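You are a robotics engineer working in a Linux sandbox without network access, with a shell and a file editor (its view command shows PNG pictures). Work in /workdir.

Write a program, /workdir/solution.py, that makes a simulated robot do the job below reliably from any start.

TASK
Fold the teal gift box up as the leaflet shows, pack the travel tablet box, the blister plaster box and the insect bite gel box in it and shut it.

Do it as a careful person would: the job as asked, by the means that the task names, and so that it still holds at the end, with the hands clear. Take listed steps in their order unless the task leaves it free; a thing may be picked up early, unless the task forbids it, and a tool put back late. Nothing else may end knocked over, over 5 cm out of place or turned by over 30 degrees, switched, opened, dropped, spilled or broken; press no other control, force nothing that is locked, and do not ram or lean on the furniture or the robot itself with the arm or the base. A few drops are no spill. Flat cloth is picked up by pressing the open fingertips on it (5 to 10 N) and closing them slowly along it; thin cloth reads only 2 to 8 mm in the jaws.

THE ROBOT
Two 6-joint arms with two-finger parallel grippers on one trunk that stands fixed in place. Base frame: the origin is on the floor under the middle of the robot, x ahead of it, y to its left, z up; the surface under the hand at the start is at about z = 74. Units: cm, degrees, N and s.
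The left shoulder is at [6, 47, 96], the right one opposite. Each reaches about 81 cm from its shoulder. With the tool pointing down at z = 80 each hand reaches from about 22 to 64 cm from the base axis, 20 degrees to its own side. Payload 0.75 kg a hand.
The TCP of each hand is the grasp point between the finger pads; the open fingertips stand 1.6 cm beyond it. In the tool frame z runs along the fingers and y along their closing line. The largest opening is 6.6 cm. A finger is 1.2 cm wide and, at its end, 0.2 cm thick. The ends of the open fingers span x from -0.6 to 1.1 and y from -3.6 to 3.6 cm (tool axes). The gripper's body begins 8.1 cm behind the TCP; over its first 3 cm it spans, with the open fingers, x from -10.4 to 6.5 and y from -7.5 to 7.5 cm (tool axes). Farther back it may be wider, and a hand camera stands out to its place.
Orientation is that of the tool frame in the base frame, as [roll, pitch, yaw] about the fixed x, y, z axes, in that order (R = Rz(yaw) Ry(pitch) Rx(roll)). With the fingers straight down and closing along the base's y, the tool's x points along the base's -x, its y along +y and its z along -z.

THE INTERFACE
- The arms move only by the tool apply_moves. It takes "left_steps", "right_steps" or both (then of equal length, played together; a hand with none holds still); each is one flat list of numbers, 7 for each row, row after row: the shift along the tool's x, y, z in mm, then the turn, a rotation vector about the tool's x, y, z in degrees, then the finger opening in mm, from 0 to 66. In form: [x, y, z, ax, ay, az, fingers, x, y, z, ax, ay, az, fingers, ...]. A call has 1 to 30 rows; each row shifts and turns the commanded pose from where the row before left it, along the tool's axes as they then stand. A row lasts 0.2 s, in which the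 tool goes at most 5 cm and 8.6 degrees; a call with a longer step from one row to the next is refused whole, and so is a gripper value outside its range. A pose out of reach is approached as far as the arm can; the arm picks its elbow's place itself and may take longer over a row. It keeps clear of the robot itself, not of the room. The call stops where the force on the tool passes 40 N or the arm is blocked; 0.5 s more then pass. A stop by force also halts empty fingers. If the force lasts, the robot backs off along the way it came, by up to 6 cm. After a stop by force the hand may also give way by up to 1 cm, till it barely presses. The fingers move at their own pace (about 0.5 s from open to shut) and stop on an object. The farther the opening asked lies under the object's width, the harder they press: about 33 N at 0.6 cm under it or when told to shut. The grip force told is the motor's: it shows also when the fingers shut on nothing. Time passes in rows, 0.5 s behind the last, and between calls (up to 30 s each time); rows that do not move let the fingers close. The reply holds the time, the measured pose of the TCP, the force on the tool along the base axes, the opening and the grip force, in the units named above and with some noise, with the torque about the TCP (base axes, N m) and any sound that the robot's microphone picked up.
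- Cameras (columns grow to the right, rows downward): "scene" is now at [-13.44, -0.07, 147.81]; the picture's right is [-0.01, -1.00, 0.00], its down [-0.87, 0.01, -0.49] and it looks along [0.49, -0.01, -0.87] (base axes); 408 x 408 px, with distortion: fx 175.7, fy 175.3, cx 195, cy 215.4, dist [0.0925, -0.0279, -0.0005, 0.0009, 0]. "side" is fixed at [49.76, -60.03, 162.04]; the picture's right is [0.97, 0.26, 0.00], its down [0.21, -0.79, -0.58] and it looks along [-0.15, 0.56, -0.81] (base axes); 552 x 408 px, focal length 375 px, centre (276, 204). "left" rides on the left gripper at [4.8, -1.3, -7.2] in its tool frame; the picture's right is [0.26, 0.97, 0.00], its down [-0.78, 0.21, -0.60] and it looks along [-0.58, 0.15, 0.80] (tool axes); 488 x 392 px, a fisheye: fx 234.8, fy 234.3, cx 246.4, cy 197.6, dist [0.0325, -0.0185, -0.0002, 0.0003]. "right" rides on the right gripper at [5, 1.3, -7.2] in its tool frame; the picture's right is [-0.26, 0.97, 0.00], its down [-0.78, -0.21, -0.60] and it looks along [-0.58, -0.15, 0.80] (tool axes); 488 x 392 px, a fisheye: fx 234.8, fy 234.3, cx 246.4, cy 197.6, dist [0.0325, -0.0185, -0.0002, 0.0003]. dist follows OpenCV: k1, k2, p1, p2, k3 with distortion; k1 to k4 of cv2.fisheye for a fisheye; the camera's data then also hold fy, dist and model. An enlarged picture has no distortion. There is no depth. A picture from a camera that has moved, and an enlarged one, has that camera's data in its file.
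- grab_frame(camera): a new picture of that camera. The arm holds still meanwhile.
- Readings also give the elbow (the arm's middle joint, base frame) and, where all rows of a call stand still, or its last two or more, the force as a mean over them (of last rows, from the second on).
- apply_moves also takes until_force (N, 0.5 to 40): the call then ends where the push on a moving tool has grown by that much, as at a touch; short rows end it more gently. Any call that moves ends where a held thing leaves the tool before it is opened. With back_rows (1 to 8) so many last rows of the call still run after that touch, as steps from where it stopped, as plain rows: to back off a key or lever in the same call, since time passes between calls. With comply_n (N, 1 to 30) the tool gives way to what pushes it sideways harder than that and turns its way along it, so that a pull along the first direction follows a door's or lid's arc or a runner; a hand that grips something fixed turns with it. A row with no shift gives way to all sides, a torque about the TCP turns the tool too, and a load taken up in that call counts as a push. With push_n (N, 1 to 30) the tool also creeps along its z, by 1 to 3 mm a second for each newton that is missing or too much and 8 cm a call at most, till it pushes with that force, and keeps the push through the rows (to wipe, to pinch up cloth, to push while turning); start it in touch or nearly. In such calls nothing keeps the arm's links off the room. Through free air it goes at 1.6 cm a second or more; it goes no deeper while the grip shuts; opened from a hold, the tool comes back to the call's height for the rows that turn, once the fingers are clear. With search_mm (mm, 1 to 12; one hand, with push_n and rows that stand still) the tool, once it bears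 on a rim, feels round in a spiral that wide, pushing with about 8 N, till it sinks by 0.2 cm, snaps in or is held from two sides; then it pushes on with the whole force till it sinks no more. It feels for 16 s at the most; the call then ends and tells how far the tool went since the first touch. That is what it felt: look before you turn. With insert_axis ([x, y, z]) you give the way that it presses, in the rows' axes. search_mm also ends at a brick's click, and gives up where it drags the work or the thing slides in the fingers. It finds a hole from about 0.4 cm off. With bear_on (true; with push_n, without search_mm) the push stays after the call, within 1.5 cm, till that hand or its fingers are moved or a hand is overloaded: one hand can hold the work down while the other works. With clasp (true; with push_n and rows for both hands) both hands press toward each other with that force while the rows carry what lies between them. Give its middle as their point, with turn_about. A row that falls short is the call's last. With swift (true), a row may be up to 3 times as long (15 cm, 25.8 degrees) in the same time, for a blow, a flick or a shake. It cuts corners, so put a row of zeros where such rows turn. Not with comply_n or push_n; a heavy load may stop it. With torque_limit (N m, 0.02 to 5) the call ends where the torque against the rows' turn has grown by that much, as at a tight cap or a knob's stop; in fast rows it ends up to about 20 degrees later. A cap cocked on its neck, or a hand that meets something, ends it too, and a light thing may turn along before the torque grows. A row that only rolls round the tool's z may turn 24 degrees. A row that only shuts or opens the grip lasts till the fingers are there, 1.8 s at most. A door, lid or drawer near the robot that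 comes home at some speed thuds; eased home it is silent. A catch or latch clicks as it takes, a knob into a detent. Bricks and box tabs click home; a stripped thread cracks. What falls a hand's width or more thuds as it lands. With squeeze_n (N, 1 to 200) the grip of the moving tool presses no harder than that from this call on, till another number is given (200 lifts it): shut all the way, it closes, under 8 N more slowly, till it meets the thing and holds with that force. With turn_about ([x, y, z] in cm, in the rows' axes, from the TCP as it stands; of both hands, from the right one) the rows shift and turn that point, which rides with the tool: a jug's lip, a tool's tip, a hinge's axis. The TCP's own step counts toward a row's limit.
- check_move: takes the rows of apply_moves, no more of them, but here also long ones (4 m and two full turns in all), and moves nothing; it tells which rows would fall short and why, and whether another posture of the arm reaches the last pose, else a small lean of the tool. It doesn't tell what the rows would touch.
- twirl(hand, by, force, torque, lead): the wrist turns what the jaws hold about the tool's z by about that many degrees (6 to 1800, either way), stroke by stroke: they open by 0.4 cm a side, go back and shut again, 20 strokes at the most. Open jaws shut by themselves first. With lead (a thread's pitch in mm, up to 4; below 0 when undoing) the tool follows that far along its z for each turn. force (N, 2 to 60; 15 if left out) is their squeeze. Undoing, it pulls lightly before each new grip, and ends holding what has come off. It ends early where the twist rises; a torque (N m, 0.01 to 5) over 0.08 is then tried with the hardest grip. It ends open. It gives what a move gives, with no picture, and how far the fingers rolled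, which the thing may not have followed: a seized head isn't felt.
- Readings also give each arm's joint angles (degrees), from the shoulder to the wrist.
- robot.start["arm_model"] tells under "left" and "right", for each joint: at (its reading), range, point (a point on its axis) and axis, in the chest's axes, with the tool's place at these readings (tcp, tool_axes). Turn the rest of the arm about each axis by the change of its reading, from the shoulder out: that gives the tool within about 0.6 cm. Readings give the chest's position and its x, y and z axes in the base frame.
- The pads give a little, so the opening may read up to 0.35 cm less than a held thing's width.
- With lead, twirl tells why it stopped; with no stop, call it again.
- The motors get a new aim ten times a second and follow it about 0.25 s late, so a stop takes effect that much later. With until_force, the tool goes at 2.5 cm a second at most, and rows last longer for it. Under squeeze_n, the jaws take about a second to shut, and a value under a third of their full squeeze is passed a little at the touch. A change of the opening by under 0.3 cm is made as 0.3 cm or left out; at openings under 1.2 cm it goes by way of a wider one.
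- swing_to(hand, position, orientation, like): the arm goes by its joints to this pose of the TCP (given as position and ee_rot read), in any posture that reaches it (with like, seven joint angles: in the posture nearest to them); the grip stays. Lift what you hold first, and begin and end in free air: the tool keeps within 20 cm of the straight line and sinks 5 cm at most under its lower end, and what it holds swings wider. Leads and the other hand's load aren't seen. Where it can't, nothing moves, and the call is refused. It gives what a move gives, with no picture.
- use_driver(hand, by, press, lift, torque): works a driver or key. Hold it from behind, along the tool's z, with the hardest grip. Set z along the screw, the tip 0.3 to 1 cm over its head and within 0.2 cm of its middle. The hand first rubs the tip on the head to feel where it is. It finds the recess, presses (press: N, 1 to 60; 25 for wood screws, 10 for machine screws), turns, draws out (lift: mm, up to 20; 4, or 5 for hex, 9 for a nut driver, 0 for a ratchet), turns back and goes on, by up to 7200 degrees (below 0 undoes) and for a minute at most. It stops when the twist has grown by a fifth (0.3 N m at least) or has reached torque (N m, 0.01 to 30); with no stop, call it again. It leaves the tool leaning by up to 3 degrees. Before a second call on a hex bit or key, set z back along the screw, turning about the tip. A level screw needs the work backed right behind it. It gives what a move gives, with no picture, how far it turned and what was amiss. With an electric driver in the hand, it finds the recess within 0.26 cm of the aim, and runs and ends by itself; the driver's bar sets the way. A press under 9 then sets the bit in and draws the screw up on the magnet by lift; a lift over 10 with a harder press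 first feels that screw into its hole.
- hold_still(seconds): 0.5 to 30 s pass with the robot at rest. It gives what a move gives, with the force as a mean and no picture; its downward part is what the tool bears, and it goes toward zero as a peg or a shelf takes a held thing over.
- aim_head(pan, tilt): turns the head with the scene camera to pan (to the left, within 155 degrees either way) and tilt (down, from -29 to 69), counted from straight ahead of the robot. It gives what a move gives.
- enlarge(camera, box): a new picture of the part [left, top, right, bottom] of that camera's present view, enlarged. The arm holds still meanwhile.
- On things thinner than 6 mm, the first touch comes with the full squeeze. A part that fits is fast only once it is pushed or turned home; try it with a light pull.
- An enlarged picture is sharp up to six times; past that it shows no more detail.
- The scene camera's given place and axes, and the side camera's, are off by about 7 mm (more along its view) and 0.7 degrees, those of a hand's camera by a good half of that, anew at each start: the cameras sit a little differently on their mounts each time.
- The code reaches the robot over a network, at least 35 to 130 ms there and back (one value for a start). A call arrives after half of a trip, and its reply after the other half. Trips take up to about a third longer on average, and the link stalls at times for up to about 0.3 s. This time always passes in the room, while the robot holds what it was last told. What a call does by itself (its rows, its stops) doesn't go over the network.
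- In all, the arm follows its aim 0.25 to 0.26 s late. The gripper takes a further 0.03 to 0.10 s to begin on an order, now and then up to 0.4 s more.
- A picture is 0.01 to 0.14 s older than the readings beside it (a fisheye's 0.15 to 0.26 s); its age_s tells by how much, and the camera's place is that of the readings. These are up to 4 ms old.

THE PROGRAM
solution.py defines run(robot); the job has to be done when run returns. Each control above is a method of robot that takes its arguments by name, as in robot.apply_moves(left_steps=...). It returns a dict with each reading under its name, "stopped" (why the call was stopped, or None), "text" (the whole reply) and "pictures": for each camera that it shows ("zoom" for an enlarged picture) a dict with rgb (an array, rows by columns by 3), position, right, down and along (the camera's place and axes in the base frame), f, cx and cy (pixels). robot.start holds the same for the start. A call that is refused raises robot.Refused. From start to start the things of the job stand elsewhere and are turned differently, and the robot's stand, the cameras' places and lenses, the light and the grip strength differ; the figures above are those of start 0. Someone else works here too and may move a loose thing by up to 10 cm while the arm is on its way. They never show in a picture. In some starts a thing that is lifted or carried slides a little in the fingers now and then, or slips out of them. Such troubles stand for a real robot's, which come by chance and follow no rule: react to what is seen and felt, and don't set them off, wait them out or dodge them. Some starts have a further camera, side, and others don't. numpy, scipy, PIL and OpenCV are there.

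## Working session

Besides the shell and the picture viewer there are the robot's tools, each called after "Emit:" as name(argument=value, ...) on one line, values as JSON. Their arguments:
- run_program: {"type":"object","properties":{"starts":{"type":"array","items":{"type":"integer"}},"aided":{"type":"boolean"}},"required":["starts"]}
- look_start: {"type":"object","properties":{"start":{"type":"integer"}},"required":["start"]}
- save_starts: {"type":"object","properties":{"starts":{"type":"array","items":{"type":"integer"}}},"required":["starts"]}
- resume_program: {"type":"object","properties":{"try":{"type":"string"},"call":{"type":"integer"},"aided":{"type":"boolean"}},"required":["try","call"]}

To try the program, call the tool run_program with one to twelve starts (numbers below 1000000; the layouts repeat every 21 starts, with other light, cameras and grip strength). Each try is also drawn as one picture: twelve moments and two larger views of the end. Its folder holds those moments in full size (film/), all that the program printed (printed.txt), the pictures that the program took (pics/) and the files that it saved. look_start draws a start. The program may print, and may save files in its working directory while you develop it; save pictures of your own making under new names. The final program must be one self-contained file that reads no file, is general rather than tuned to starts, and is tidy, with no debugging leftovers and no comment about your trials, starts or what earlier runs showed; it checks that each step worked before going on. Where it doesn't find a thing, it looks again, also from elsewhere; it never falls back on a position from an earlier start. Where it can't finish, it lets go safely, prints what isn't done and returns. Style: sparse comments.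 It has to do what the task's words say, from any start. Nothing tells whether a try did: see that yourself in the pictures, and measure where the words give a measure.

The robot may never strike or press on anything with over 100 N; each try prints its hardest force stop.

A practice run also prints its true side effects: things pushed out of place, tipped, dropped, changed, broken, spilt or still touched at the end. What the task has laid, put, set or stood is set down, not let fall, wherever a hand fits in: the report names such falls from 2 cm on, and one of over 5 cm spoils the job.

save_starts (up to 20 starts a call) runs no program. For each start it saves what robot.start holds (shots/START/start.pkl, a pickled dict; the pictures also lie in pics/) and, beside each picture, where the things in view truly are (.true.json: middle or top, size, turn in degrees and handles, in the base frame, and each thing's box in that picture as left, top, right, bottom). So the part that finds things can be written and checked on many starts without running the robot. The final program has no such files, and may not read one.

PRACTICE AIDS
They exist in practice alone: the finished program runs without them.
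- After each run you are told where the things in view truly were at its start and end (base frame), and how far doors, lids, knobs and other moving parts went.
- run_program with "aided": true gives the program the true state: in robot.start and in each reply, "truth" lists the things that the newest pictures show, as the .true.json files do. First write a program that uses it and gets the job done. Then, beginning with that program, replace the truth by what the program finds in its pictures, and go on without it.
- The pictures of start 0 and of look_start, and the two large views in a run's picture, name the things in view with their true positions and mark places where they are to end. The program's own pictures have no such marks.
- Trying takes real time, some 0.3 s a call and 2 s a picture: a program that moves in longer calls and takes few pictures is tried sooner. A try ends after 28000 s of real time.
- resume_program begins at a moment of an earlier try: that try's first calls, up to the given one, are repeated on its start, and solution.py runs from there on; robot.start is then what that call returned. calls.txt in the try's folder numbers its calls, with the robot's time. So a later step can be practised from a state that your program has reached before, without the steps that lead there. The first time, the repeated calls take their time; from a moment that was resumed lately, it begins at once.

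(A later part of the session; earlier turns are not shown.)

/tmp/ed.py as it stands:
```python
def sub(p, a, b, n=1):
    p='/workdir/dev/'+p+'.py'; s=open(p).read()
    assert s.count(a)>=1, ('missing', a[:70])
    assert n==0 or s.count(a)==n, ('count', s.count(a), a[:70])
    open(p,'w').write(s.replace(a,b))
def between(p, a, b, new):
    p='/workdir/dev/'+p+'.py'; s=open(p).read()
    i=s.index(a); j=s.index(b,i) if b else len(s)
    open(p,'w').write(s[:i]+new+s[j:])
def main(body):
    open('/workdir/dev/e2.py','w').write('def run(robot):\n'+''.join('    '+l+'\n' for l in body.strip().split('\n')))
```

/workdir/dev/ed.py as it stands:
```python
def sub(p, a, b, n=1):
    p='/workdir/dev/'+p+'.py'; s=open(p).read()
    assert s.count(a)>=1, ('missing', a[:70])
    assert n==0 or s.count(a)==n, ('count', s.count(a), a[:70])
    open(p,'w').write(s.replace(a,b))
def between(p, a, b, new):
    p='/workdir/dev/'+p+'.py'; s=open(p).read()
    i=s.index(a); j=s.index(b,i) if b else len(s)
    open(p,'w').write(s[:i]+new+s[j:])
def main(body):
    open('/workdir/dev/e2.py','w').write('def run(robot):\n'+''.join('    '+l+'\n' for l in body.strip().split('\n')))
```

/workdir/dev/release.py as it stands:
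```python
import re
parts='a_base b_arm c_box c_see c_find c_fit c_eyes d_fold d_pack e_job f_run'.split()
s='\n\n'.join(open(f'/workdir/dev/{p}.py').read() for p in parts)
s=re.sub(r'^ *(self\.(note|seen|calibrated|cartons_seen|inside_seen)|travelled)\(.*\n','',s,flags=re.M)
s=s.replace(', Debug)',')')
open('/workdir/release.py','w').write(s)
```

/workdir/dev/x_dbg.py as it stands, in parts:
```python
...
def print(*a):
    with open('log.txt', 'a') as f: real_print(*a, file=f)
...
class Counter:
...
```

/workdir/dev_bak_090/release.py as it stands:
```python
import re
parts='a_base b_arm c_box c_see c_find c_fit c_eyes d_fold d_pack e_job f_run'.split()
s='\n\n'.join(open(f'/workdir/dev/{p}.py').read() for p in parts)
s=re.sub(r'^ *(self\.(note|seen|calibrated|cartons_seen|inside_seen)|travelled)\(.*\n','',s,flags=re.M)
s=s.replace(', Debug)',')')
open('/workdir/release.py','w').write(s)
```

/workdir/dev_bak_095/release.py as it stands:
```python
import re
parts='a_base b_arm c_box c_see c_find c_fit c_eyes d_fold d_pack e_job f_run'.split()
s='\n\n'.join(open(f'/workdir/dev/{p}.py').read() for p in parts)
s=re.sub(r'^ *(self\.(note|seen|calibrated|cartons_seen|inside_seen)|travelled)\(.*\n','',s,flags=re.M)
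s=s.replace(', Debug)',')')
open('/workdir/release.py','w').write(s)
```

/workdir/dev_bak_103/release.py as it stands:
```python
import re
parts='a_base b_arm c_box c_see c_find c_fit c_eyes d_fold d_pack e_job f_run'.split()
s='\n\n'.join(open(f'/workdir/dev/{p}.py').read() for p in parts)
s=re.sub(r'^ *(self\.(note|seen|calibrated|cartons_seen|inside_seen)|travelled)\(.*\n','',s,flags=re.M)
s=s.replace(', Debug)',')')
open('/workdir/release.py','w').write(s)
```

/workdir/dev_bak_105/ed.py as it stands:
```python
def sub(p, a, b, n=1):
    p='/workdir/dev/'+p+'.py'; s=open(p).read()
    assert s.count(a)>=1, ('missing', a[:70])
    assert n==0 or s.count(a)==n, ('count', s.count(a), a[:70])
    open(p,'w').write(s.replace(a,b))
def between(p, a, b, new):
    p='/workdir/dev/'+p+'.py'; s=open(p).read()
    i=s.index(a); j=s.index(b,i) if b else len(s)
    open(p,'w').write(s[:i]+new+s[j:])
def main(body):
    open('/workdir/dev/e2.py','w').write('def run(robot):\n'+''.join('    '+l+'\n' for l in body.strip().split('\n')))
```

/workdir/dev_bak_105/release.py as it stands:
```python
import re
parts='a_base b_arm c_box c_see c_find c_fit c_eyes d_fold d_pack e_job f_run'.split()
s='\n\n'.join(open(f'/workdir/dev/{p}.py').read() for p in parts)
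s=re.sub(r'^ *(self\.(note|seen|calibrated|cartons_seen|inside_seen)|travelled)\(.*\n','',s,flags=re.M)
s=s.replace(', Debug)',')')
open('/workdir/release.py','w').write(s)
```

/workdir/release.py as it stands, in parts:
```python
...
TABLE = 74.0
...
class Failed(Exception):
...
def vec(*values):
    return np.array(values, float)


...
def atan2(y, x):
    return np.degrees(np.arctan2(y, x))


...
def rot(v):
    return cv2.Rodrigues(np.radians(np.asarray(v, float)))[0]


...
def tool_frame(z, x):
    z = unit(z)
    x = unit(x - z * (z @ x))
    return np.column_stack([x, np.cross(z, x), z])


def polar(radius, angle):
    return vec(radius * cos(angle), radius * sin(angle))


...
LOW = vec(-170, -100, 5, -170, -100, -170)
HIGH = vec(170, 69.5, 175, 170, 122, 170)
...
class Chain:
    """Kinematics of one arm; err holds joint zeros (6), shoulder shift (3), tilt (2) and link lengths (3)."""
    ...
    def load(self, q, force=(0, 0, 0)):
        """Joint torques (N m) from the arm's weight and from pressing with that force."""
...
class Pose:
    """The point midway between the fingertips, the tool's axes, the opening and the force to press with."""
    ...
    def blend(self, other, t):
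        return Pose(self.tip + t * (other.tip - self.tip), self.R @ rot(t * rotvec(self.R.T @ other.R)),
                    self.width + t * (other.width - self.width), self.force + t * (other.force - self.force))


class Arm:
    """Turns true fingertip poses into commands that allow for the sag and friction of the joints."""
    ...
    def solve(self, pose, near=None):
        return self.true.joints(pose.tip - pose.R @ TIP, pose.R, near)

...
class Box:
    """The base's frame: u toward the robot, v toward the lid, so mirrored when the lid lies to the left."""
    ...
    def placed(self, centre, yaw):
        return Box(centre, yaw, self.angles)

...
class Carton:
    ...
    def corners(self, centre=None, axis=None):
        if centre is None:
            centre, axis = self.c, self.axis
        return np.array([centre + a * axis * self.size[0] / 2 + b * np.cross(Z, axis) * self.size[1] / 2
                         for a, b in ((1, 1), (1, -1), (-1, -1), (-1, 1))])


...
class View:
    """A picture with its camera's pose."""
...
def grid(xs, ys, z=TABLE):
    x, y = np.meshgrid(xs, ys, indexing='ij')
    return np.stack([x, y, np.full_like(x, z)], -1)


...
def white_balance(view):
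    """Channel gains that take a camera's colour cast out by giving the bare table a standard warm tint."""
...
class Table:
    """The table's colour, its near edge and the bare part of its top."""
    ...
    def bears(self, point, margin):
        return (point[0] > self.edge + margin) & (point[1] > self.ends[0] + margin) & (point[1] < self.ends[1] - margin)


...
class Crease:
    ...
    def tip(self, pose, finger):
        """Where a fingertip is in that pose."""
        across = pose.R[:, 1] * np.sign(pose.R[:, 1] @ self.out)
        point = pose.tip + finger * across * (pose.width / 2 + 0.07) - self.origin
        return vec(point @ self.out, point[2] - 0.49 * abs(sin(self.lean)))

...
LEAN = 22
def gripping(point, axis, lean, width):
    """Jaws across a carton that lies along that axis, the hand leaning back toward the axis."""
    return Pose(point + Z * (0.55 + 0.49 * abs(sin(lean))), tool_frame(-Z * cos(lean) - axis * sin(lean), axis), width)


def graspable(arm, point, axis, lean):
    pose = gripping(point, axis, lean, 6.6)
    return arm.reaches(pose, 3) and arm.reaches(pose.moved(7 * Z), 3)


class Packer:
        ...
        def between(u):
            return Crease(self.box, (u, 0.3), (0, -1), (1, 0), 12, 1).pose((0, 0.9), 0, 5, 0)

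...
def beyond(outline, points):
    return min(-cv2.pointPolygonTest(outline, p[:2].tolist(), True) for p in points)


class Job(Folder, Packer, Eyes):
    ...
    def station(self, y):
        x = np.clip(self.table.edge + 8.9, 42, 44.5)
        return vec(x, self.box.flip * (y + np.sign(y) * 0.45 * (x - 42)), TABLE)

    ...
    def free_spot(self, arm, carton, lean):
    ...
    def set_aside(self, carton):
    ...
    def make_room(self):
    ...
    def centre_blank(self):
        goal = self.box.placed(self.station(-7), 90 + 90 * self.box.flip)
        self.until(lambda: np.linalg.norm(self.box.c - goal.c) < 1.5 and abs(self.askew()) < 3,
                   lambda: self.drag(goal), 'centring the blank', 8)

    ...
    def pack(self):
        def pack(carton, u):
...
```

View /workdir/runs/106_start6315/film.png

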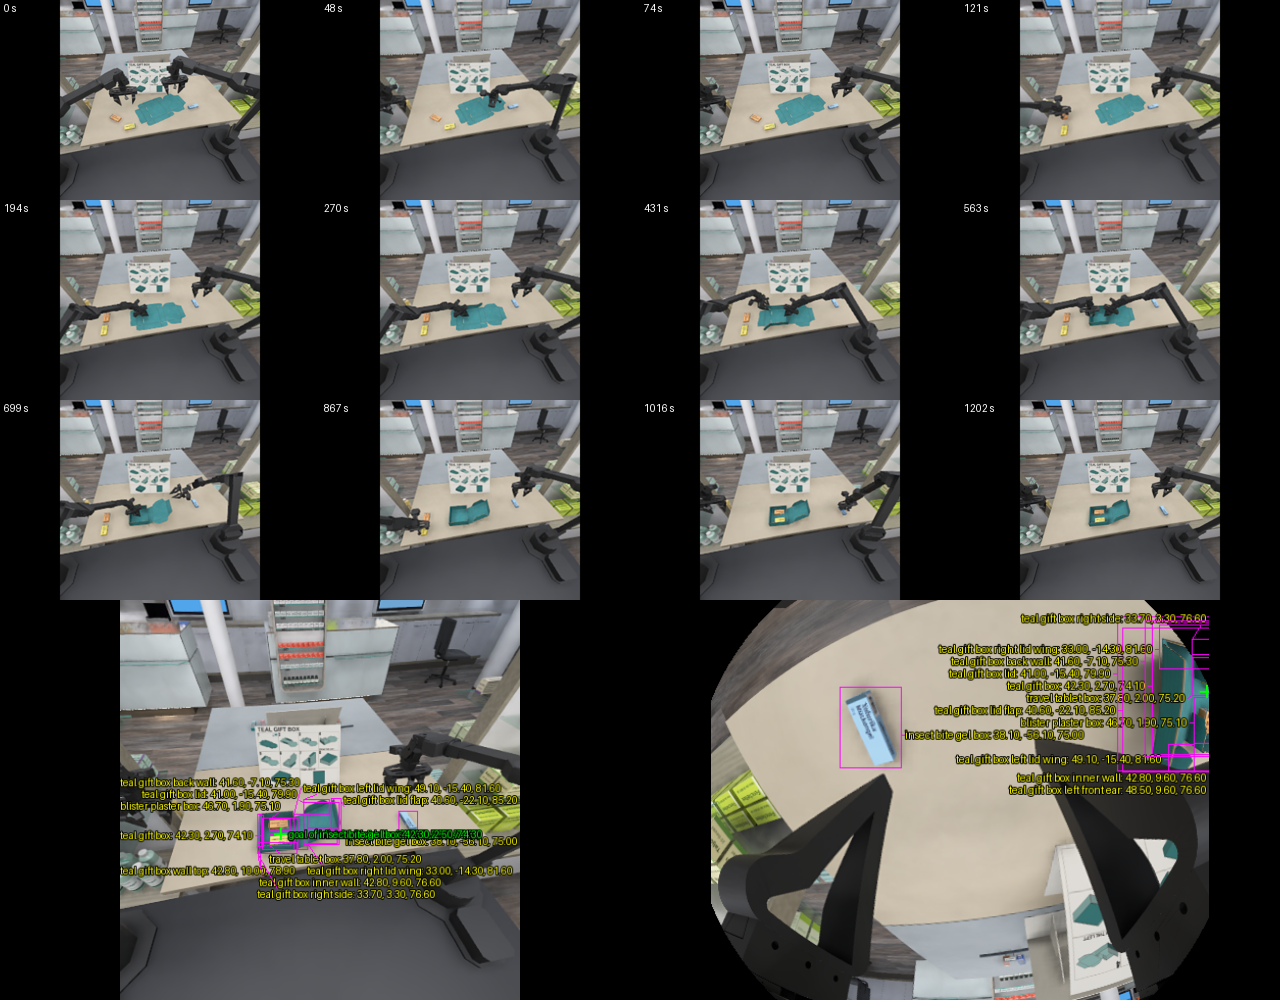

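```bash
cd /workdir && awk '{printf "%s:%s%s ", $1,$2,substr($4,1,1)}' runs/106_start6315/calls.txt | tail -c 2600; echo; ls runs/106_start6315/pics/*.png | tail -50 | xargs -n1 basename | tr '\n' ' '; echo; cat dev/c_find.py; grep -n "def fit_carton" -A62 dev/c_fit.py
```

```text
414:846.3a 415:849.7a 416:849.8e 417:852.6a 418:857.3a 419:857.3e 420:857.7e 421:859.1a 422:861.9a 423:862.0g 424:863.6a 425:864.6a 426:865.6a 427:866.5a 428:868.1a 429:870.2a 430:871.4a 431:873.3a 432:877.9a 433:879.5a 434:880.5a 435:881.5a 436:882.5a 437:884.2a 438:886.4a 439:889.0a 440:890.4a 441:895.0a 442:895.0e 443:895.4e 444:895.5e 445:897.0a 446:900.5a 447:900.5g 448:902.1a 449:903.3a 450:904.4a 451:905.9a 452:907.4a 453:908.6a 454:910.6a 455:915.0a 456:916.5a 457:917.5a 458:918.5a 459:919.5a 460:921.2a 461:923.5a 462:926.1a 463:927.5a 464:932.1a 465:933.1a 466:933.1e 467:933.5e 468:933.6e 469:935.3a 470:939.9a 471:940.0g 472:941.4a 473:946.0a 474:947.5a 475:952.2a 476:952.2e 477:954.4a 478:955.3a 479:956.3a 480:957.4a 481:962.6a 482:964.8a 483:969.4a 484:969.5e 485:971.2a 486:975.8a 487:975.8g 488:977.2a 489:981.8a 490:981.9e 491:983.4a 492:986.8a 493:986.8g 494:988.4a 495:989.4a 496:991.0a 497:992.2a 498:994.4a 499:995.6a 500:997.2a 501:999.6a 502:1003.0a 503:1003.1e 504:1003.5e 505:1004.9a 506:1008.3a 507:1008.4g 508:1010.0a 509:1011.0a 510:1012.0a 511:1013.6a 512:1014.7a 513:1016.1a 514:1017.3a 515:1018.9a 516:1021.1a 517:1022.2a 518:1024.0a 519:1026.2a 520:1028.2a 521:1031.4a 522:1031.5e 523:1031.9e 524:1033.3a 525:1036.7a 526:1036.8g 527:1038.4a 528:1039.6a 529:1040.6a 530:1041.6a 531:1043.1a 532:1044.4a 533:1045.6a 534:1046.8a 535:1048.3a 536:1050.5a 537:1051.7a 538:1052.7a 539:1054.5a 540:1056.7a 541:1058.6a 542:1061.8a 543:1061.9e 544:1062.3e 545:1063.8a 546:1067.2a 547:1067.3g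 548:1068.9a 549:1069.8a 550:1070.8a 551:1071.8a 552:1073.4a 553:1074.6a 554:1075.8a 555:1077.0a 556:1078.6a 557:1080.8a 558:1082.0a 559:1083.8a 560:1086.0a 561:1088.0a 562:1091.2a 563:1091.2e 564:1091.6e 565:1093.0a 566:1096.4a 567:1096.5g 568:1098.1a 569:1099.7a 570:1101.0a 571:1102.4a 572:1103.6a 573:1105.2a 574:1107.4a 575:1108.6a 576:1110.3a 577:1112.5a 578:1114.5a 579:1117.7a 580:1117.8e 581:1118.1e 582:1119.5a 583:1123.0a 584:1123.0g 585:1124.6a 586:1126.2a 587:1127.4a 588:1128.7a 589:1129.9a 590:1131.5a 591:1133.6a 592:1134.8a 593:1135.8a 594:1136.8a 595:1138.6a 596:1140.7a 597:1142.7a 598:1145.9a 599:1146.0e 600:1146.4e 601:1147.8a 602:1151.2a 603:1151.3g 604:1152.9a 605:1154.5a 606:1155.8a 607:1157.0a 608:1158.1a 609:1159.7a 610:1161.9a 611:1163.1a 612:1164.9a 613:1167.1a 614:1169.0a 615:1172.2a 616:1172.3e 617:1172.7e 618:1174.2a 619:1177.6a 620:1177.6g 621:1179.3a 622:1180.2a 623:1181.2a 624:1182.2a 625:1183.8a 626:1185.2a 627:1186.4a 628:1187.6a 629:1189.2a 630:1191.3a 631:1192.5a 632:1194.3a 633:1196.5a 634:1198.6a 635:1201.9a 636:1202.0e 637:1202.4e 
348_zoom.png 361_zoom.png 364_zoom.png 367_zoom.png 393_zoom.png 407_zoom.png 419_zoom.png 431_zoom.png 443_zoom.png 455_zoom.png 467_zoom.png 470_zoom.png 471_zoom.png 474_left.png 494_zoom.png 495_zoom.png 496_zoom.png 499_left.png 519_zoom.png 520_zoom.png 521_zoom.png 524_left.png 529_zoom.png 538_zoom.png 541_left.png 544_zoom.png 547_right.png 557_zoom.png 558_zoom.png 561_right.png 577_zoom.png 578_zoom.png 581_right.png 598_zoom.png 599_zoom.png 602_right.png 619_zoom.png 620_zoom.png 623_right.png 636_zoom.png 637_zoom.png 640_right.png 656_zoom.png 657_zoom.png 660_right.png 673_zoom.png 674_zoom.png 677_right.png 694_zoom.png 695_zoom.png 
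# ---------------------------------------------------------------- finding things on the table

def grid(xs, ys, z=TABLE):
    x, y = np.meshgrid(xs, ys, indexing='ij')
    return np.stack([x, y, np.full_like(x, z)], -1)


def is_teal(rgb):
    total = rgb.sum(-1) + 1
    return ((rgb[..., 1] - rgb[..., 0]) / total > 0.08) & (total > 90)


def tealness(rgb):
    return (rgb[..., 1] - rgb[..., 0]) / (rgb.sum(-1) + 30)


def white_balance(view):
    """Channel gains that take a camera's colour cast out by giving the bare table a standard warm tint."""
    top = view.sample(view.rgb, grid(np.arange(36, 62, 0.5), np.arange(-48, 48, 0.5))).reshape(-1, 3)
    top = top[top.sum(1) > 0.6 * np.percentile(top.sum(1), 90)]
    bare = top[tealness(top) < np.percentile(tealness(top), 10) + 0.08]
    gain = vec(1.075, 1, 0.86) / np.median(bare, 0)
    return gain / gain.mean()


def largest(mask):
    count, labels, stats, _ = cv2.connectedComponentsWithStats(mask.astype(np.uint8))
    return labels == 1 + stats[1:, 4].argmax() if count > 1 else mask


class Table:
    """The table's colour, its near edge and the bare part of its top."""
    STEP = 0.5

    def __init__(self, view):
        self.xs, self.ys = np.arange(15, 85, self.STEP), np.arange(-80, 80, self.STEP)
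        points = grid(self.xs, self.ys)
        top = view.sample(view.rgb, points)
        middle = (np.abs(points[..., 0] - 48) < 11) & (np.abs(points[..., 1]) < 45)
        self.colour = np.median(top[middle & ~is_teal(top) & (top.sum(-1) > 0.6 * np.percentile(top[middle].sum(-1), 80))], 0)
        ratio = np.log((top + 3) / (self.colour + 3))
        shade = ratio.mean(-1)
        bare = (np.abs(ratio - shade[..., None]).max(-1) < 0.07) & (shade > -0.22)
        covered = cv2.dilate(is_teal(top).astype(np.uint8), np.ones((3, 3))) & (np.abs(points[..., 1]) < 45)
        self.top = largest(cv2.morphologyEx(bare | covered, cv2.MORPH_OPEN, np.ones((5, 5))))
        columns = self.top[:, np.abs(self.ys) < 40]
        self.edge = float(np.median(self.xs[columns.argmax(0)][columns.any(0)]))
        rows = self.top[(self.xs > self.edge + 3) & (self.xs < self.edge + 15)]
        self.ends = np.median(self.ys[rows.argmax(1)]), np.median(self.ys[::-1][rows[:, ::-1].argmax(1)])

    def bears(self, point, margin):
        return (point[0] > self.edge + margin) & (point[1] > self.ends[0] + margin) & (point[1] < self.ends[1] - margin)
148:def fit_carton(view, carton, around, reach, table, colour=None):
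149-    """Sets the carton to where its outline covers its own colour and no bare table or card; tells if it is there."""
150-    step, top = 0.1 if reach < 30 else 0.3, TABLE + carton.size[2]
151-    points = grid(*(c + np.arange(-reach, reach, step) for c in around[:2]), top)
152-    rgb = view.sample(view.rgb, points)
153-    lit = (rgb.max(-1) > 0.5 * np.percentile(rgb.max(-1), 90)) & ~is_teal(rgb)
154-    if not lit.any():
155-        return False
156-    hue, saturation, light = chroma(rgb, np.median(rgb[lit], 0) if colour is None else colour)
157-    size, area = int(0.9 / step), carton.size[0] * carton.size[1] / step ** 2
158-    # Overexposed pixels take their hue from the print and the shaded faces beside them.
159-    burnt = (rgb / view.gain).max(-1) > 246
160-    weight = saturation * (lit & ~burnt) * np.clip(-light, 0, 0.3) + 1e-4 * saturation * burnt
161-    hue = np.where(burnt, atan2(*(cv2.blur(weight * f(hue), (3 * size, 3 * size)) for f in (sin, cos))), hue)
162-    own = (np.abs(wrap(hue - carton.hue)) < 24) & (saturation > 0.11) & (saturation < 1.5) & (light > -0.55)
163-    own &= table.bears(np.moveaxis(points, -1, 0), 0.5) & (points[..., 0] < 78) & ~is_teal(rgb)
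164-    strength = cv2.blur(saturation * own * (light > -0.15), (3 * size, 3 * size))
165-    own &= saturation > 0.55 * strength.max()
166-    other = ~own & (light > -0.55) & ((saturation < 0.1) | (hue < 0) | ((hue > 155) & (saturation > 0.5)))
167-    labels = cv2.connectedComponents(cv2.morphologyEx(own.astype(np.uint8), cv2.MORPH_CLOSE, np.ones((size, size))))[1]
168-    blob = (labels == labels.flat[(strength * own).argmax()]) & (labels > 0)
169-    face = cv2.morphologyEx((blob & own & (light > -0.2)).astype(np.uint8), cv2.MORPH_OPEN, np.ones((size // 3,) * 2))
170-    if strength.max() < 0.1 or not 0.25 * area < blob.sum() < 3 * area or not face.any():
171-        return False
172-    evidence = (own & blob).astype(np.float32) - other
173-    (y, x), sides, turn = cv2.minAreaRect(cv2.findNonZero(face))
174-
175-    def place(p):
176-        carton.c, carton.axis = vec(p[0], p[1], TABLE), rot(Z * p[2]) @ X
177-
178-    def cost(p):
179-        place(p)
180-        corners = carton.corners()[:, :2]
181-        feet = view.p[:2] + (corners - view.p[:2]) * (view.p[2] - top) / (view.p[2] - TABLE)
182-        outline = np.int32((np.vstack([corners, feet]) - points[0, 0, :2])[:, ::-1] / step * 16)
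183-        mask = cv2.fillConvexPoly(np.zeros(own.shape, np.uint8), cv2.convexHull(outline), 1, shift=4)
184-        return -evidence[mask > 0].sum()
185-
186-    start = vec(*(points[0, 0, :2] + step * vec(x, y)), 90 * (sides[0] > sides[1]) - turn)
187-    place(minimize(cost, start, method='Nelder-Mead', options=dict(
188-        initial_simplex=start + np.vstack([0 * Z, np.diag([0.7, 0.7, 8])]), xatol=0.03, fatol=1, maxfev=150)).x)
189-    return True
190-
191-
192-def trace_carton(view, carton):
193-    """Finds a carton near its place by the edges of its top alone, for where the light hides its colour."""
194-    step, reach, found = 0.1, 30, []
195-    a, b = np.int32(np.round(carton.size[:2] / 2 / step))
196-    spots = grid(*(step * np.arange(-half - reach, half + reach + 1) for half in (a, b)), carton.size[2])
197-    for R in (rot(Z * turn) for turn in range(0, 180, 2)):
198-        top = cv2.GaussianBlur(np.log(view.sample(view.rgb, spots @ R.T + carton.c) + 8), (0, 0), 1.2)
199-        ends, sides = (np.linalg.norm(cv2.blur(np.gradient(top, axis=axis).clip(-0.02, 0.02), size), axis=-1)
200-                       for axis, size in enumerate([(2 * b - 5, 1), (1, a - 5)]))
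201-        edges = [np.roll(ends, s * a, 0) for s in (-1, 1)]
202-        edges += [np.roll(sides, (s * a // 2, t * b), (0, 1)) for s in (-1, 1) for t in (-1, 1)]
203-        _, score, _, (j, i) = cv2.minMaxLoc(1 / np.mean(1 / (np.array(edges) + 1e-4), 0)[a:-a, b:-b])
204-        found.append((score, carton.c + R @ vec(i - reach, j - reach, 0) * step, R @ X))
205-    score, centre, axis = max(found, key=lambda match: match[0])
206-    if score < 0.018:
207-        return False
208-    carton.c, carton.axis = centre, axis
209-    return True
```

```bash
cd /workdir && cat > dev/t32.py <<'E'
import sys,pickle
sys.path.insert(0,'/workdir')
from release import *
st=pickle.load(open('/workdir/shots/6310/start.pkl','rb'))
arm=Arm('right',st)
for x in (33,35,36,37,38,39,40,42,44):
    print(x,[ (lean,arm.solve(gripping(vec(x,-56,TABLE),-X,lean,6.6)).round(0)[3:].tolist(),arm.solve(gripping(vec(x,-56,TABLE+7),-X,lean,6.6)).round(0)[4].item(),graspable(arm,vec(x,-56,TABLE),-X,lean)) for lean in (22,12)])
print('   ',''.join('%d'%(x//10) if x%10==0 else ' ' for x in range(26,72)))
for y in range(-62,1,2):
    print('%3d'%y,''.join('#' if graspable(arm,vec(x,y,TABLE),-X,LEAN) else '.' for x in range(26,72)))
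E
python3 dev/t32.py
```

```text
33 [(22, [112.0, 10.0, -136.0], 18.0, True), (12, [21.0, 12.0, -42.0], 29.0, True)]
35 [(22, [102.0, 9.0, -123.0], 18.0, True), (12, [17.0, 14.0, -36.0], 29.0, True)]
36 [(22, [96.0, 8.0, -116.0], 18.0, True), (12, [15.0, 15.0, -34.0], 30.0, True)]
37 [(22, [89.0, 8.0, -108.0], 18.0, False), (12, [14.0, 16.0, -31.0], 30.0, True)]
38 [(22, [81.0, 8.0, -100.0], 19.0, False), (12, [13.0, 17.0, -30.0], 31.0, True)]
39 [(22, [73.0, 8.0, -91.0], 19.0, False), (12, [12.0, 18.0, -28.0], 31.0, True)]
40 [(22, [65.0, 8.0, -82.0], 19.0, False), (12, [11.0, 19.0, -26.0], 32.0, True)]
42 [(22, [50.0, 8.0, -66.0], 20.0, True), (12, [9.0, 21.0, -24.0], 34.0, True)]
44 [(22, [39.0, 10.0, -54.0], 22.0, True), (12, [8.0, 23.0, -22.0], 35.0, True)]
        3         4         5         6         7 
-62 #############################################.
-60 ##############################################
-58 ##############################################
-56 ###########.....##############################
-54 .########.........############################
-52 ...#####............##########################
-50 .......#............##########################
-48 .....................#########################
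-46 .....................#########################
-44 .......#............##########################
-42 ...#####............##########################
-40 .########.........############################
-38 ###########.....##############################
-36 ##############################################
-34 ##############################################
-32 #############################################.
-30 ############################################..
-28 ############################################..
-26 ###########################################...
-24 ##########################################....
-22 #########################################.....
-20 ########################################......
-18 #######################################.......
-16 ######################################........
-14 #####################################.........
-12 ###################################...........
-10 ##################################............
 -8 ################################..............
 -6 ##############################................
 -4 ############################..................
 -2 ##########################....................
  0 ########################......................
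```

```bash
cd /workdir && cp release.py /tmp/rel_old.py && cd dev && python3 - <<'E'
from ed import between
between('e_job','    def free_spot(','    def set_aside(','''    def free_spot(self, arm, carton, lean):
        """A near place for the carton, if possible one that still suits the arm if the carton lands a little off."""
        def cost(spot):
            misses = [not graspable(arm, spot + d * X, rot(Z * turn) @ -X, LEAN) for d in (-3, 0, 2) for turn in (-6, 6)]
            return np.linalg.norm(spot - carton.c) + 30 * sum(misses)

        others, zone = [c.c for c in self.cartons if c is not carton], self.zone()
        spots = [spot for spot in grid(np.arange(30.0, 66, 2), np.arange(-60.0, 61, 2)).reshape(-1, 3)
                 if self.table.bears(spot, 7) and beyond(zone, carton.corners(spot, X)) > 2
                 and all(np.linalg.norm(spot - p) > 11.5 for p in others)
                 and all(graspable(arm, spot, -X, angle) for angle in (lean, LEAN))]
        if not spots:
            raise Failed('there is no free place for the %s' % carton.name)
        return min(spots, key=cost)

''')
E
cd /workdir && python3 dev/release.py && python3 dev/lint.py; nproc; python3 -c "
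import json;d=json.load(open('shots/5000/pics/000_scene.true.json'));print(type(d)); print([ (t if isinstance(t,str) else t) for t in d][:3] if isinstance(d,list) else {k:str(v)[:400] for k,v in d.items()})"
```

```text
undefined set()
attr never read set()
self attr undefined set()
longest 127
2
<class 'dict'>
{'time_s': '0.0', 'things': "[{'name': 'teal gift box', 'centre': [46.1, -2.9, 74.1], 'size': [17.3, 15.3, 0.3], 'yaw': -172.0, 'tilt': 0, 'foot_top_z': [74.0, 74.3], 'box': [191, 191, 222, 217]}, {'name': 'travel tablet box', 'centre': [46.4, 24.7, 74.9], 'size': [8.5, 4.0, 1.8], 'yaw': -97.0, 'tilt': 0, 'foot_top_z': [74.0, 75.8], 'box': [148, 195, 166, 205]}, {'name': 'teal gift box inside', 'top': [46.1, -3.1, 74.3], 'siz"}
```

```bash
cd /workdir && cat > dev/t33_prep.py <<'E'
import sys,pickle,json,glob
sys.path.insert(0,'/workdir')
from release import *
out={}
for s in range(5000,5063):
    st=pickle.load(open(f'/workdir/shots/{s}/start.pkl','rb'))
    th={}
    for f in glob.glob(f'/workdir/shots/{s}/pics/*.true.json'):
        for t in json.load(open(f))['things']: th[t['name']]=t
    names=['teal gift box','travel tablet box','blister plaster box','insect bite gel box']
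    if not all(n in th for n in names): print(s,'missing'); continue
    v=View(st['pictures']['scene']); t=Table(View(st['pictures']['scene'],white_balance(v)))
    out[s]=dict(edge=t.edge,ends=t.ends,things=[(th[n]['centre'],th[n]['yaw']) for n in names],start={k:v for k,v in st.items() if k!='pictures'})
pickle.dump(out,open('/tmp/layouts.pkl','wb'))
for s in sorted(out,key=lambda s:s%21)[::3]: print(s%21,out[s]['edge'],np.array(out[s]['ends']),np.array(out[s]['start']['arm_model']['left']['point'][1])+np.round(out[s]['start']['chest position']))
E
python3 dev/t33_prep.py
cat > dev/t33.py <<'E'
import sys,pickle,traceback,collections,io,contextlib,importlib.util
spec=importlib.util.spec_from_file_location('rel',sys.argv[1]); rel=importlib.util.module_from_spec(spec); spec.loader.exec_module(rel)
globals().update({k:v for k,v in vars(rel).items() if not k.startswith('__')})
L=pickle.load(open('/tmp/layouts.pkl','rb'))
class Fake(Rig):
    def move(self,paths,step=2.0,learn=False,**o):
        for arm,poses in paths.items():
            for g in poses:
                n=1 if np.linalg.norm(g.tip-arm.aim.tip)<2 else 3
                a=arm.aim
                for i in range(n):
                    q=arm.solve(a.blend(g,(i+1)/n) if i<n-1 else g,arm.q)
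                    if q is None or np.any(q<LOW-3) or np.any(q>HIGH+3):
                        raise Failed('reach %s %s q=%s'%([f.name for f in traceback.extract_stack()[-5:-1]],g.tip.round(),None if q is None else q.round()))
                    arm.q=q
                arm.aim=g
    def swing(self,arm,pose): arm.q=arm.solve(pose); arm.aim=pose
    def settle(self,*a): return True
_move=Fake.move
def atomic(self,paths,*a,**k):
    keep={arm:(arm.q,arm.aim) for arm in paths}
    try: _move(self,paths,*a,**k)
    except Failed:
        for arm,(q,aim) in keep.items(): arm.q,arm.aim=q,aim
        raise
Fake.move=atomic
rel.Rig=Fake
class J(Job):
    def look(self): pass
    def confirm(self,*a): pass
    def look_inside(self): self.gap,self.gap_width,self.crowded=0,5,[]
    def still_there(self,c): return True
    def check_grip(self,*a): pass
    def find(self,c):
        c.c=c.tc+self.bias+rng.normal(size=3)*[.2,.2,0]; c.axis=rot(Z*rng.normal()*2)@c.ta
    def confirm_carton(self,arm,c,limit=2):
        d=np.linalg.norm(c.c-c.tc); c.c,c.axis=c.tc,c.ta; return d
    def put(self,arm,c,point,axis,lean,h):
        super().put(arm,c,point,axis,lean,h); c.tc,c.ta=point,axis; self.n+=1
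    def draw_in(self,arm,c):
        super().draw_in(arm,c); c.tc=vec(*arm.aim.tip[:2],TABLE); c.ta=rot(Z*rng.normal()*15)@c.ta; self.n+=1
res=collections.Counter()
for k in range(int(sys.argv[2]),int(sys.argv[3])):
    rng=np.random.default_rng(k); s=list(L)[k%len(L)]; d=L[s]
    class Rb: start=d['start']; Refused=KeyError
    j=J(Rb); j.n=0; j.bias=rng.normal(size=3)*[.4,.4,0]
    j.table=Table.__new__(Table); j.table.edge,j.table.ends=d['edge'],d['ends']
    for arm,end in zip(j.rig.arms.values(),j.table.ends[::-1]):
        arm.true=Chain(arm.shoulder,rng.normal(size=14)*np.r_[.5,.5,.8,2,2,2,.2,.2,.2,.3,.3,.1,.1,.1])
        arm.park=Pose(vec(36,np.sign(arm.shoulder[1])*np.clip(abs(end)-8,33,43),TABLE+22),tool_frame(-Z,-X),6.6); j.rig.swing(arm,arm.park)
    def nudge(p,m):
        while True:
            q=p+vec(*polar(rng.uniform(3,10),rng.uniform(0,360)),0)
            if j.table.bears(q,m) and q[0]<70: return q
    (c,yaw),*cs=d['things']; c=vec(c[0],c[1],TABLE); mode=k%4
    j.box=Box(nudge(c,10) if mode==1 else c,yaw+(rng.normal()*8 if mode==1 else 0))
    j.front,j.back=list(j.rig.arms.values())[::j.box.flip]
    for ct,(c,yaw) in zip(j.cartons,cs):
        ct.tc,ct.ta=vec(c[0],c[1],TABLE),rot(Z*yaw)@X
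    def disturb():
        ct=j.cartons[rng.integers(3)]; ct.tc=nudge(ct.tc,5); ct.ta=rot(Z*rng.normal()*30)@ct.ta
    if mode==2: disturb()
    buf=io.StringIO(); ok='ok'; b0=j.box
    with contextlib.redirect_stdout(buf):
        try:
            j.make_room(); j.centre_blank()
            j.box=j.box.placed(j.station(3)+rng.normal(size=3)*[1,1,0],90+90*j.box.flip+rng.normal()*2)
            if mode>=2: disturb()
            j.pack()
        except Failed as e: ok='FAIL '+str(e)
    res[ok[:4],mode]+=1; res['moves']+=j.n
    if ok!='ok' or buf.getvalue():
        print(k,'L%d'%(s%21),'m%d'%mode,ok,b0.c[:2].round(),[c.tc[:2].round().tolist()+[round(atan2(c.ta[1],c.ta[0]))] for c in j.cartons],j.n,len(buf.getvalue().splitlines()),buf.getvalue().splitlines()[:1] and buf.getvalue().splitlines()[0].split(': ',1)[1])
print(dict(res))
E
(time python3 dev/t33.py /tmp/rel_old.py 0 200 > /tmp/mc_old.txt) 2>&1 | grep real & python3 dev/t33.py release.py 0 200 > /tmp/mc_new.txt; wait; tail -15 /tmp/mc_old.txt | cut -c1-260; echo; tail -15 /tmp/mc_new.txt | cut -c1-260
```

```text
0 24.0 [-66.5  64. ] [ 6. 47. 96.]
1 24.5 [-54.  73.] [ 6. 47. 96.]
2 29.0 [-67.5  59.5] [ 6. 47. 96.]
3 29.0 [-59.  72.] [ 6. 47. 96.]
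4 36.0 [-76.  56.] [ 6. 47. 96.]
5 23.5 [-64.5  65. ] [ 6. 47. 96.]
6 24.0 [-62.5  66.5] [ 6. 47. 96.]
7 35.5 [-77.5  53. ] [ 6. 47. 96.]
8 26.0 [-54.   75.5] [ 6. 47. 96.]
9 30.0 [-79.  49.] [ 6. 47. 96.]
10 26.0 [-70.   61.5] [ 6. 47. 96.]
11 28.5 [-68.5  60.5] [ 6. 47. 96.]
12 25.5 [-55.  73.] [ 6. 47. 96.]
13 24.0 [-55.  74.] [ 6. 47. 96.]
14 25.5 [-71.5  55.5] [ 6. 47. 96.]
15 26.0 [-80.   45.5] [ 6. 47. 96.]
16 36.5 [-75.5  55. ] [ 6. 47. 96.]
17 25.0 [-68.  60.] [ 6. 47. 96.]
18 31.5 [-70.5  59.5] [ 6. 47. 96.]
19 25.0 [-63.5  65. ] [ 6. 47. 96.]
20 34.5 [-74.5  54.5] [ 6. 47. 96.]
real	0m25.677s
54 L14 m2 FAIL moving the insect bite gel box aside [48. -7.] [[38.0, 30.0, -180], [64.0, 30.0, -180], [40.0, -37.0, 101]] 2 8 reach ['put', 'hover', 'travel', 'atomic'] [ 14. -46.  78.] q=[ 52. -51. 178. -22.  48.  52.]
140 L16 m0 ok [46. -2.] [[42.0, 6.0, 90], [48.0, 6.0, 90], [45.0, 6.0, -90]] 6 1 reach ['<lambda>', 'pack', 'clear', 'atomic'] [45.  6. 91.] q=None
{('ok', 0): 50, 'moves': 1038, ('ok', 1): 50, ('ok', 2): 49, ('ok', 3): 50, ('FAIL', 2): 1}

140 L16 m0 ok [46. -2.] [[42.0, 6.0, 90], [48.0, 6.0, 90], [45.0, 6.0, -90]] 6 1 reach ['<lambda>', 'pack', 'clear', 'atomic'] [45.  6. 91.] q=None
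{('ok', 0): 50, 'moves': 1043, ('ok', 1): 50, ('ok', 2): 50, ('ok', 3): 50}
```

```bash
cd /workdir && export OMP_NUM_THREADS=1 OPENBLAS_NUM_THREADS=1; python3 dev/t33.py release.py 200 2200 > /tmp/mc_a.txt & python3 dev/t33.py release.py 2200 4200 > /tmp/mc_b.txt; wait; tail -qn1 /tmp/mc_a.txt /tmp/mc_b.txt; cat /tmp/mc_a.txt /tmp/mc_b.txt | grep FAIL\  | cut -c1-250 | head -40; cat /tmp/mc_a.txt /tmp/mc_b.txt | grep ' ok ' | grep -o "reach \[[^]]*\]\|the .*" | sort | uniq -c
```

```text
Still running in the background as job /tmp/bash_jobs.1000/a42a2cf41b6c (pid 14050).
```

```bash
cat /tmp/bash_jobs.1000/a42a2cf41b6c/stdout /tmp/bash_jobs.1000/a42a2cf41b6c/stderr
```

```text
{('ok', 0): 500, 'moves': 10388, ('ok', 1): 499, ('ok', 2): 498, ('ok', 3): 499, ('FAIL', 2): 2, ('FAIL', 3): 1, ('FAIL', 1): 1}
{('ok', 0): 498, 'moves': 10376, ('ok', 1): 499, ('ok', 2): 498, ('ok', 3): 500, ('FAIL', 2): 2, ('FAIL', 0): 2, ('FAIL', 1): 1}
2018 L4 m2 FAIL packing the insect bite gel box [49.  2.] [[44.0, 5.0, 88], [50.0, 5.0, 88], [48.0, -44.0, -180]] 6 8 reach ['put', 'put', 'go', 'atomic'] [47.  5. 78.] q=[ 48.  75.  18.  14.  75. -41.]
2039 L4 m3 FAIL packing the insect bite gel box [49.  2.] [[43.0, 6.0, 90], [50.0, 6.0, 90], [44.0, -41.0, 165]] 6 8 reach ['put', 'put', 'go', 'atomic'] [46.  6. 78.] q=[ 49.  78.  11.  14.  75. -45.]
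2045 L10 m1 FAIL packing the blister plaster box [ 46. -21.] [[41.0, -4.0, 90], [64.0, 36.0, -180], [42.0, -48.0, -82]] 3 8 reach ['put', 'put', 'go', 'atomic'] [47. -4. 78.] q=[ 48.  76.  11.  16.  80. -49.]
2186 L4 m2 FAIL packing the insect bite gel box [49.  2.] [[43.0, 6.0, 90], [49.0, 6.0, 90], [50.0, -44.0, -180]] 6 8 reach ['put', 'put', 'go', 'atomic'] [46.  6. 78.] q=[ 50.  77.  11.  16.  75. -43.]
2870 L16 m2 FAIL packing the insect bite gel box [46. -2.] [[41.0, 7.0, 90], [47.0, 7.0, 90], [68.0, -39.0, -169]] 5 8 reach ['put', 'put', 'go', 'atomic'] [44.  7. 78.] q=[ 51.  73.  22.  16.  70. -44.]
3458 L16 m2 FAIL moving the blister plaster box aside [46. -2.] [[44.0, 33.0, -141], [69.0, 10.0, -96], [60.0, -39.0, -90]] 0 8 the blister plaster box is out of reach
3564 L17 m0 FAIL packing the blister plaster box [ 48. -15.] [[41.0, -4.0, 83], [64.0, 36.0, -180], [58.0, -40.0, 109]] 3 8 reach ['put', 'put', 'go', 'atomic'] [48. -4. 78.] q=[ 46.  78.  13.  20.  80. -56.]
3585 L17 m1 FAIL packing the blister plaster box [ 52. -24.] [[40.0, -5.0, 88], [64.0, 36.0, -180], [58.0, -46.0, -180]] 4 8 reach ['put', 'put', 'go', 'atomic'] [46. -5. 78.] q=[ 48.  78.  12.  15.  76. -44.]
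3756 L20 m0 FAIL packing the insect bite gel box [48. -3.] [[44.0, 5.0, 92], [50.0, 5.0, 92], [60.0, -44.0, -180]] 5 8 reach ['put', 'put', 'go', 'atomic'] [47.  5. 78.] q=[ 47.  75.  14.  17.  74. -48.]
     55 reach ['<lambda>', 'pack', 'clear', 'atomic']
      1 reach ['put', 'hover', 'clear', 'atomic']
      7 reach ['put', 'set_down', 'go', 'atomic']
```

```bash
cd /workdir && ls -d runs/{08,09,10}* | wc -l; cat runs/{08,09,10}*/printed.txt | grep -o "^Trouble.*\|^Gave up at: [^.]*" | sed -E 's/row [0-9]+//; s/at [0-9]+ N.*//; s/(travel tablet|blister plaster|insect bite gel) box/carton/g' | sort | uniq -c | sort -rn; sed -n 395,539p dev/d_fold.py
```

```text
109
     11 Trouble in packing the carton: the carton is not in the jaws
      9 Trouble in packing the carton: the carton has moved
      5 Trouble in moving the carton aside: the carton is not in the jaws
      5 Trouble in measuring the left arm: a pose is out of reach of the left arm
      3 Trouble in moving the carton aside: the carton has moved
      2 Trouble in rolling the front wall into its slots: stopped in  (right hand): the force on the tool passed its limit 
      2 Trouble in rolling the front wall into its slots: stopped in  (left hand): the force on the tool passed its limit 
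      2 Gave up at: packing the carton
      2 Gave up at: finding the gift box
      1 Trouble in shutting the lid: the box has moved
      1 Trouble in rolling the front wall into its slots: the inner wall does not come upright
      1 Trouble in packing the carton: stopped in  (left hand): the force on the tool passed its limit 
      1 Trouble in folding the back wall up: stopped in  (right hand): the force on the tool passed its limit 
      1 Trouble in folding a side up: stopped in  (left hand): the force on the tool passed its limit 
      1 Gave up at: measuring the left arm
      1 Gave up at: measuring the head camera
        def pinch(angle, width):
            return self.at_wing(side, lift * min((angle - rest) / 40, 1), polar(3.0, angle), angle, width)

        self.come_along(arm, pinch(rest, 5))
        rig.go(arm, *[pinch(rest, 0)] * 4, step=0.5)
        self.note('pinched %.2f' % arm.width, arm)
        self.expect_card(arm)
        self.box = self.box.bent({('wing', side): 25})
        rig.go(arm, *[pinch(a, 0) for a in np.linspace(rest, 122, 10)])
        self.note('twisted %.2f' % arm.width, arm)
        self.expect_card(arm)
        self.box = self.box.bent({('wing', side): 63})
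        loose = self.at_wing(side, 0, polar(3.2, 65), 65, 2.5)
        rig.go(arm, *[pinch(a, 0) for a in (110, 95, 80, 65)], pinch(65, 2.5), loose,
               loose.moved(-9 * loose.R[:, 2] + 4 * Z))

    def crimp_wing(self, arm, side):
        """Squeezes a raised wing flat on to the lid, with one finger under the lid."""
        rig, rest = self.rig, self.box.angles['wing', side]

        def span(under, over, raised):
            gap = over - under
            return self.at_wing(side, raised, (under + over) / 2, atan2(gap[1], gap[0]) + 90, np.linalg.norm(gap))

        def folded(angle):
            under = vec(np.interp(angle, [60, 90, 130], [-2.2, -4.2, -3.4]), -0.15)
            return span(under, polar(np.interp(angle, [90, 150], [3.9, 3.5]), angle) + polar(0.2, angle - 90), 4)

        edge = polar(3.9, rest)
        under, over = vec(edge[0] - 4.2, -0.15), edge + [1.1, 0]
        self.come_along(arm, span(under, over, -4))
        rig.go(arm, span(under, over, 4), *[folded(a) for a in (rest, 90, 105, 120, 140, 160)],
               *[folded(172).moved(width=0)] * 3, step=0.8)
        self.note('crimped %.2f' % arm.width, arm)
        if 0.36 < arm.width < 1.3:
            self.box = self.box.bent({('wing', side): 97})
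        loose = span(vec(-1.5, -1), vec(0.2, 5.3), 0)
        rig.go(arm, folded(130), folded(100).moved(width=5.8), loose, loose.moved(-9 * loose.R[:, 2]), step=1.2)

    def twist_flap(self, arm):
        """Pinches the flap and bends it a little past square, so that it keeps some spring to hold the lid."""
        rig, slope, rest = self.rig, self.box.angles['back'], self.box.angles['flap']

        def pinch(angle, width, lead=0):
            wall = slope - np.interp(angle, [50, 100], [0, slope - 20])
            point = polar(19.12, wall) + polar(1.9, wall + angle) + [0, 0.15]
            return self.back_crease().pose(point, wall + angle + lead - 90, width, 0)

        self.come_along(arm, pinch(rest, 5))
        rig.go(arm, *[pinch(rest, 0)] * 4, step=0.5)
        self.note('pinched %.2f' % arm.width, arm)
        self.expect_card(arm)
        rig.go(arm, *[pinch(a, 0, 8) for a in np.linspace(rest, 99, 8)])
        self.note('twisted %.2f' % arm.width, arm)
        rig.go(arm, *[pinch(a, 0) for a in (90, 70, 50)])
        self.let_go(arm)

    def on_lid(self, wall, force=0, off=0.0):
        """The pose of a shut hand against the lid's end."""
        point = polar(19.12, wall) + [off, 0.15] + polar(0.15, wall - 45) - polar(1.8, np.clip(wall, 78, 90))
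        return self.back_crease().pose(np.maximum(point, [-99, 0.3]), -38, 0, -1, polar(force, 168))

    def over_back(self, lid, force=0, backing=0):
        """One fingertip on the lid, the other behind the back wall."""
        inner = vec(0, 4.95) + polar(4.6, 90 + lid) + polar(0.15, lid)
        outer = vec(np.interp(lid, [45, 58], [1.1, 0.15]), np.interp(lid, [45, 58], [4.8, 4.1]))
        if lid < 45:
            outer = inner + polar(np.interp(lid, [0, 45], [3, 5.6]), -38)
        return self.back_crease().span(inner, outer, polar(force, 180 + min(lid + 15, 90)) - [backing, 0])

    def lower_lid(self):
        """Raises the back wall and brings the lid over until its wings are inside."""
        rig, arm = self.rig, self.back
        wall, lid = self.box.angles['back'], self.box.angles['lid']

        def behind(angle, off, force):
            return self.back_crease().pose(polar(4.2, angle) + polar(0.2, angle - 90) + [off, 0],
                                           max(angle - 134, -66), 5, 1, polar(force, angle + 90))

        if wall + lid < 86:
            self.hover(arm, self.on_lid(wall + lid - 4, 0, 4.5), 16)
            rig.go(arm, self.on_lid(wall + lid - 4, 0, 4.5), self.on_lid(wall + lid - 4, 0, 1.5))
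            rig.go(arm, *[self.on_lid(a, 3) for a in np.linspace(wall + lid, 90, 7)], step=1.2)
            self.note('up', arm)
            rig.go(arm, self.over_back(0, 5), step=1.2)
            rig.go(arm, *[self.over_back(a, 5) for a in (20, 40, 50)], step=0.7)
        else:
            self.hover(arm, behind(wall, 5, 0), 11)
            rig.go(arm, behind(wall, 5, 0), behind(wall, 2, 0))
            rig.go(arm, *[behind(a, 0, 5) for a in np.linspace(wall, 90, 5)], step=0.6)
            self.note('behind', arm)
        rig.go(arm, self.over_back(58, 3, 2), step=0.7)
        self.note('lowered', arm, self.back_crease())

    def tuck_flap(self):
        """Straddles the lid's end, bends the flap in and takes the lid down, while the other hand backs the box up."""
        rig, front, back = self.rig, self.front, self.back
        crease = self.front_crease(lean=15)

        def astride(slope, flap, force):
            corner = vec(-15.3 - miss, 4.95) + polar(14.32, slope)
            inner = corner - polar(2.5, slope) + polar(0.15, slope + 90)
            outer = corner + polar(2.9, slope - flap) + polar(0.2, slope - flap + 90)
            return crease.span(inner, outer, polar(force, slope - flap - 90) + polar(2, slope - 90))

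        miss = 0
        first = astride(27, 36, 0)
        self.note('anchor2', front, self.front_crease())
        loose = front.aim.moved(force=0 * Z)
        rig.go(front, loose, loose.moved(0.3 * Z), loose.moved(crease.out + 0.6 * Z), step=0.6)
        self.note('off', front, self.front_crease())
        rig.go(front, loose.moved(6 * crease.out + 1.5 * Z), first.moved(7 * crease.out + 4 * Z),
               first.moved(-crease.out + 4 * Z))
        rig.go(front, first, step=0.6)
        self.note('first', front, crease)
        for slope, flap, force in ((26, 60, 2), (24, 80, 5), (22, 95, 7), (20, 103, 8), (18, 103, 8), (13.5, 103, 8)):
            rig.move({front: [astride(slope, flap, force)], back: [self.over_back(58, 0, 1 + 0.8 * force)]}, 0.4)
            lag = (crease.tip(front.pose(), 1) - crease.tip(front.aim, 1))[0]
            lag += (self.back_crease().tip(back.pose(), 1) - self.back_crease().tip(back.aim, 1))[0]
            self.note(f'f{slope} {flap} {lag - miss:.2f}', front, crease)
            miss = np.clip(0.3 * miss + 0.7 * lag, -0.8, 0.8)

        def sunk(height, tilt, force):
            return crease.pose((-3.8 - miss, height), tilt, 3.4, -1, (0, -force))

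        rig.move({front: [sunk(6.6, -19, 4)], back: [self.over_back(58, 0, 3)]}, 0.4)
        self.note('open', front, crease)
        rig.go(front, sunk(5.9, -6, 6), step=0.4)
        self.note('down', front, crease)
        rig.go(back, back.aim.moved(force=0 * Z), back.aim.moved(Z - crease.out, force=0 * Z), step=0.4)

    def press_rim(self):
        """Presses the lid's edge down and feels whether it has come flush with the front wall."""
        arm, crease = self.front, self.front_crease()
        pose = crease.pose((-0.6, 5.05), 0, 1.8, 1)
        self.approach(arm, pose, above=2.5)
        for force, limit in ((5, 6.4), (26, 5.6)):
            self.rig.go(arm, pose.moved(force=-force * Z), step=0.4)
            self.note('rim', arm, crease)
            height = crease.tip(arm.pose(), 1)[1]
            if height > limit:
                raise Stopped('the lid does not go down')
            if height < 5.2:
                break
        self.flush = True
```

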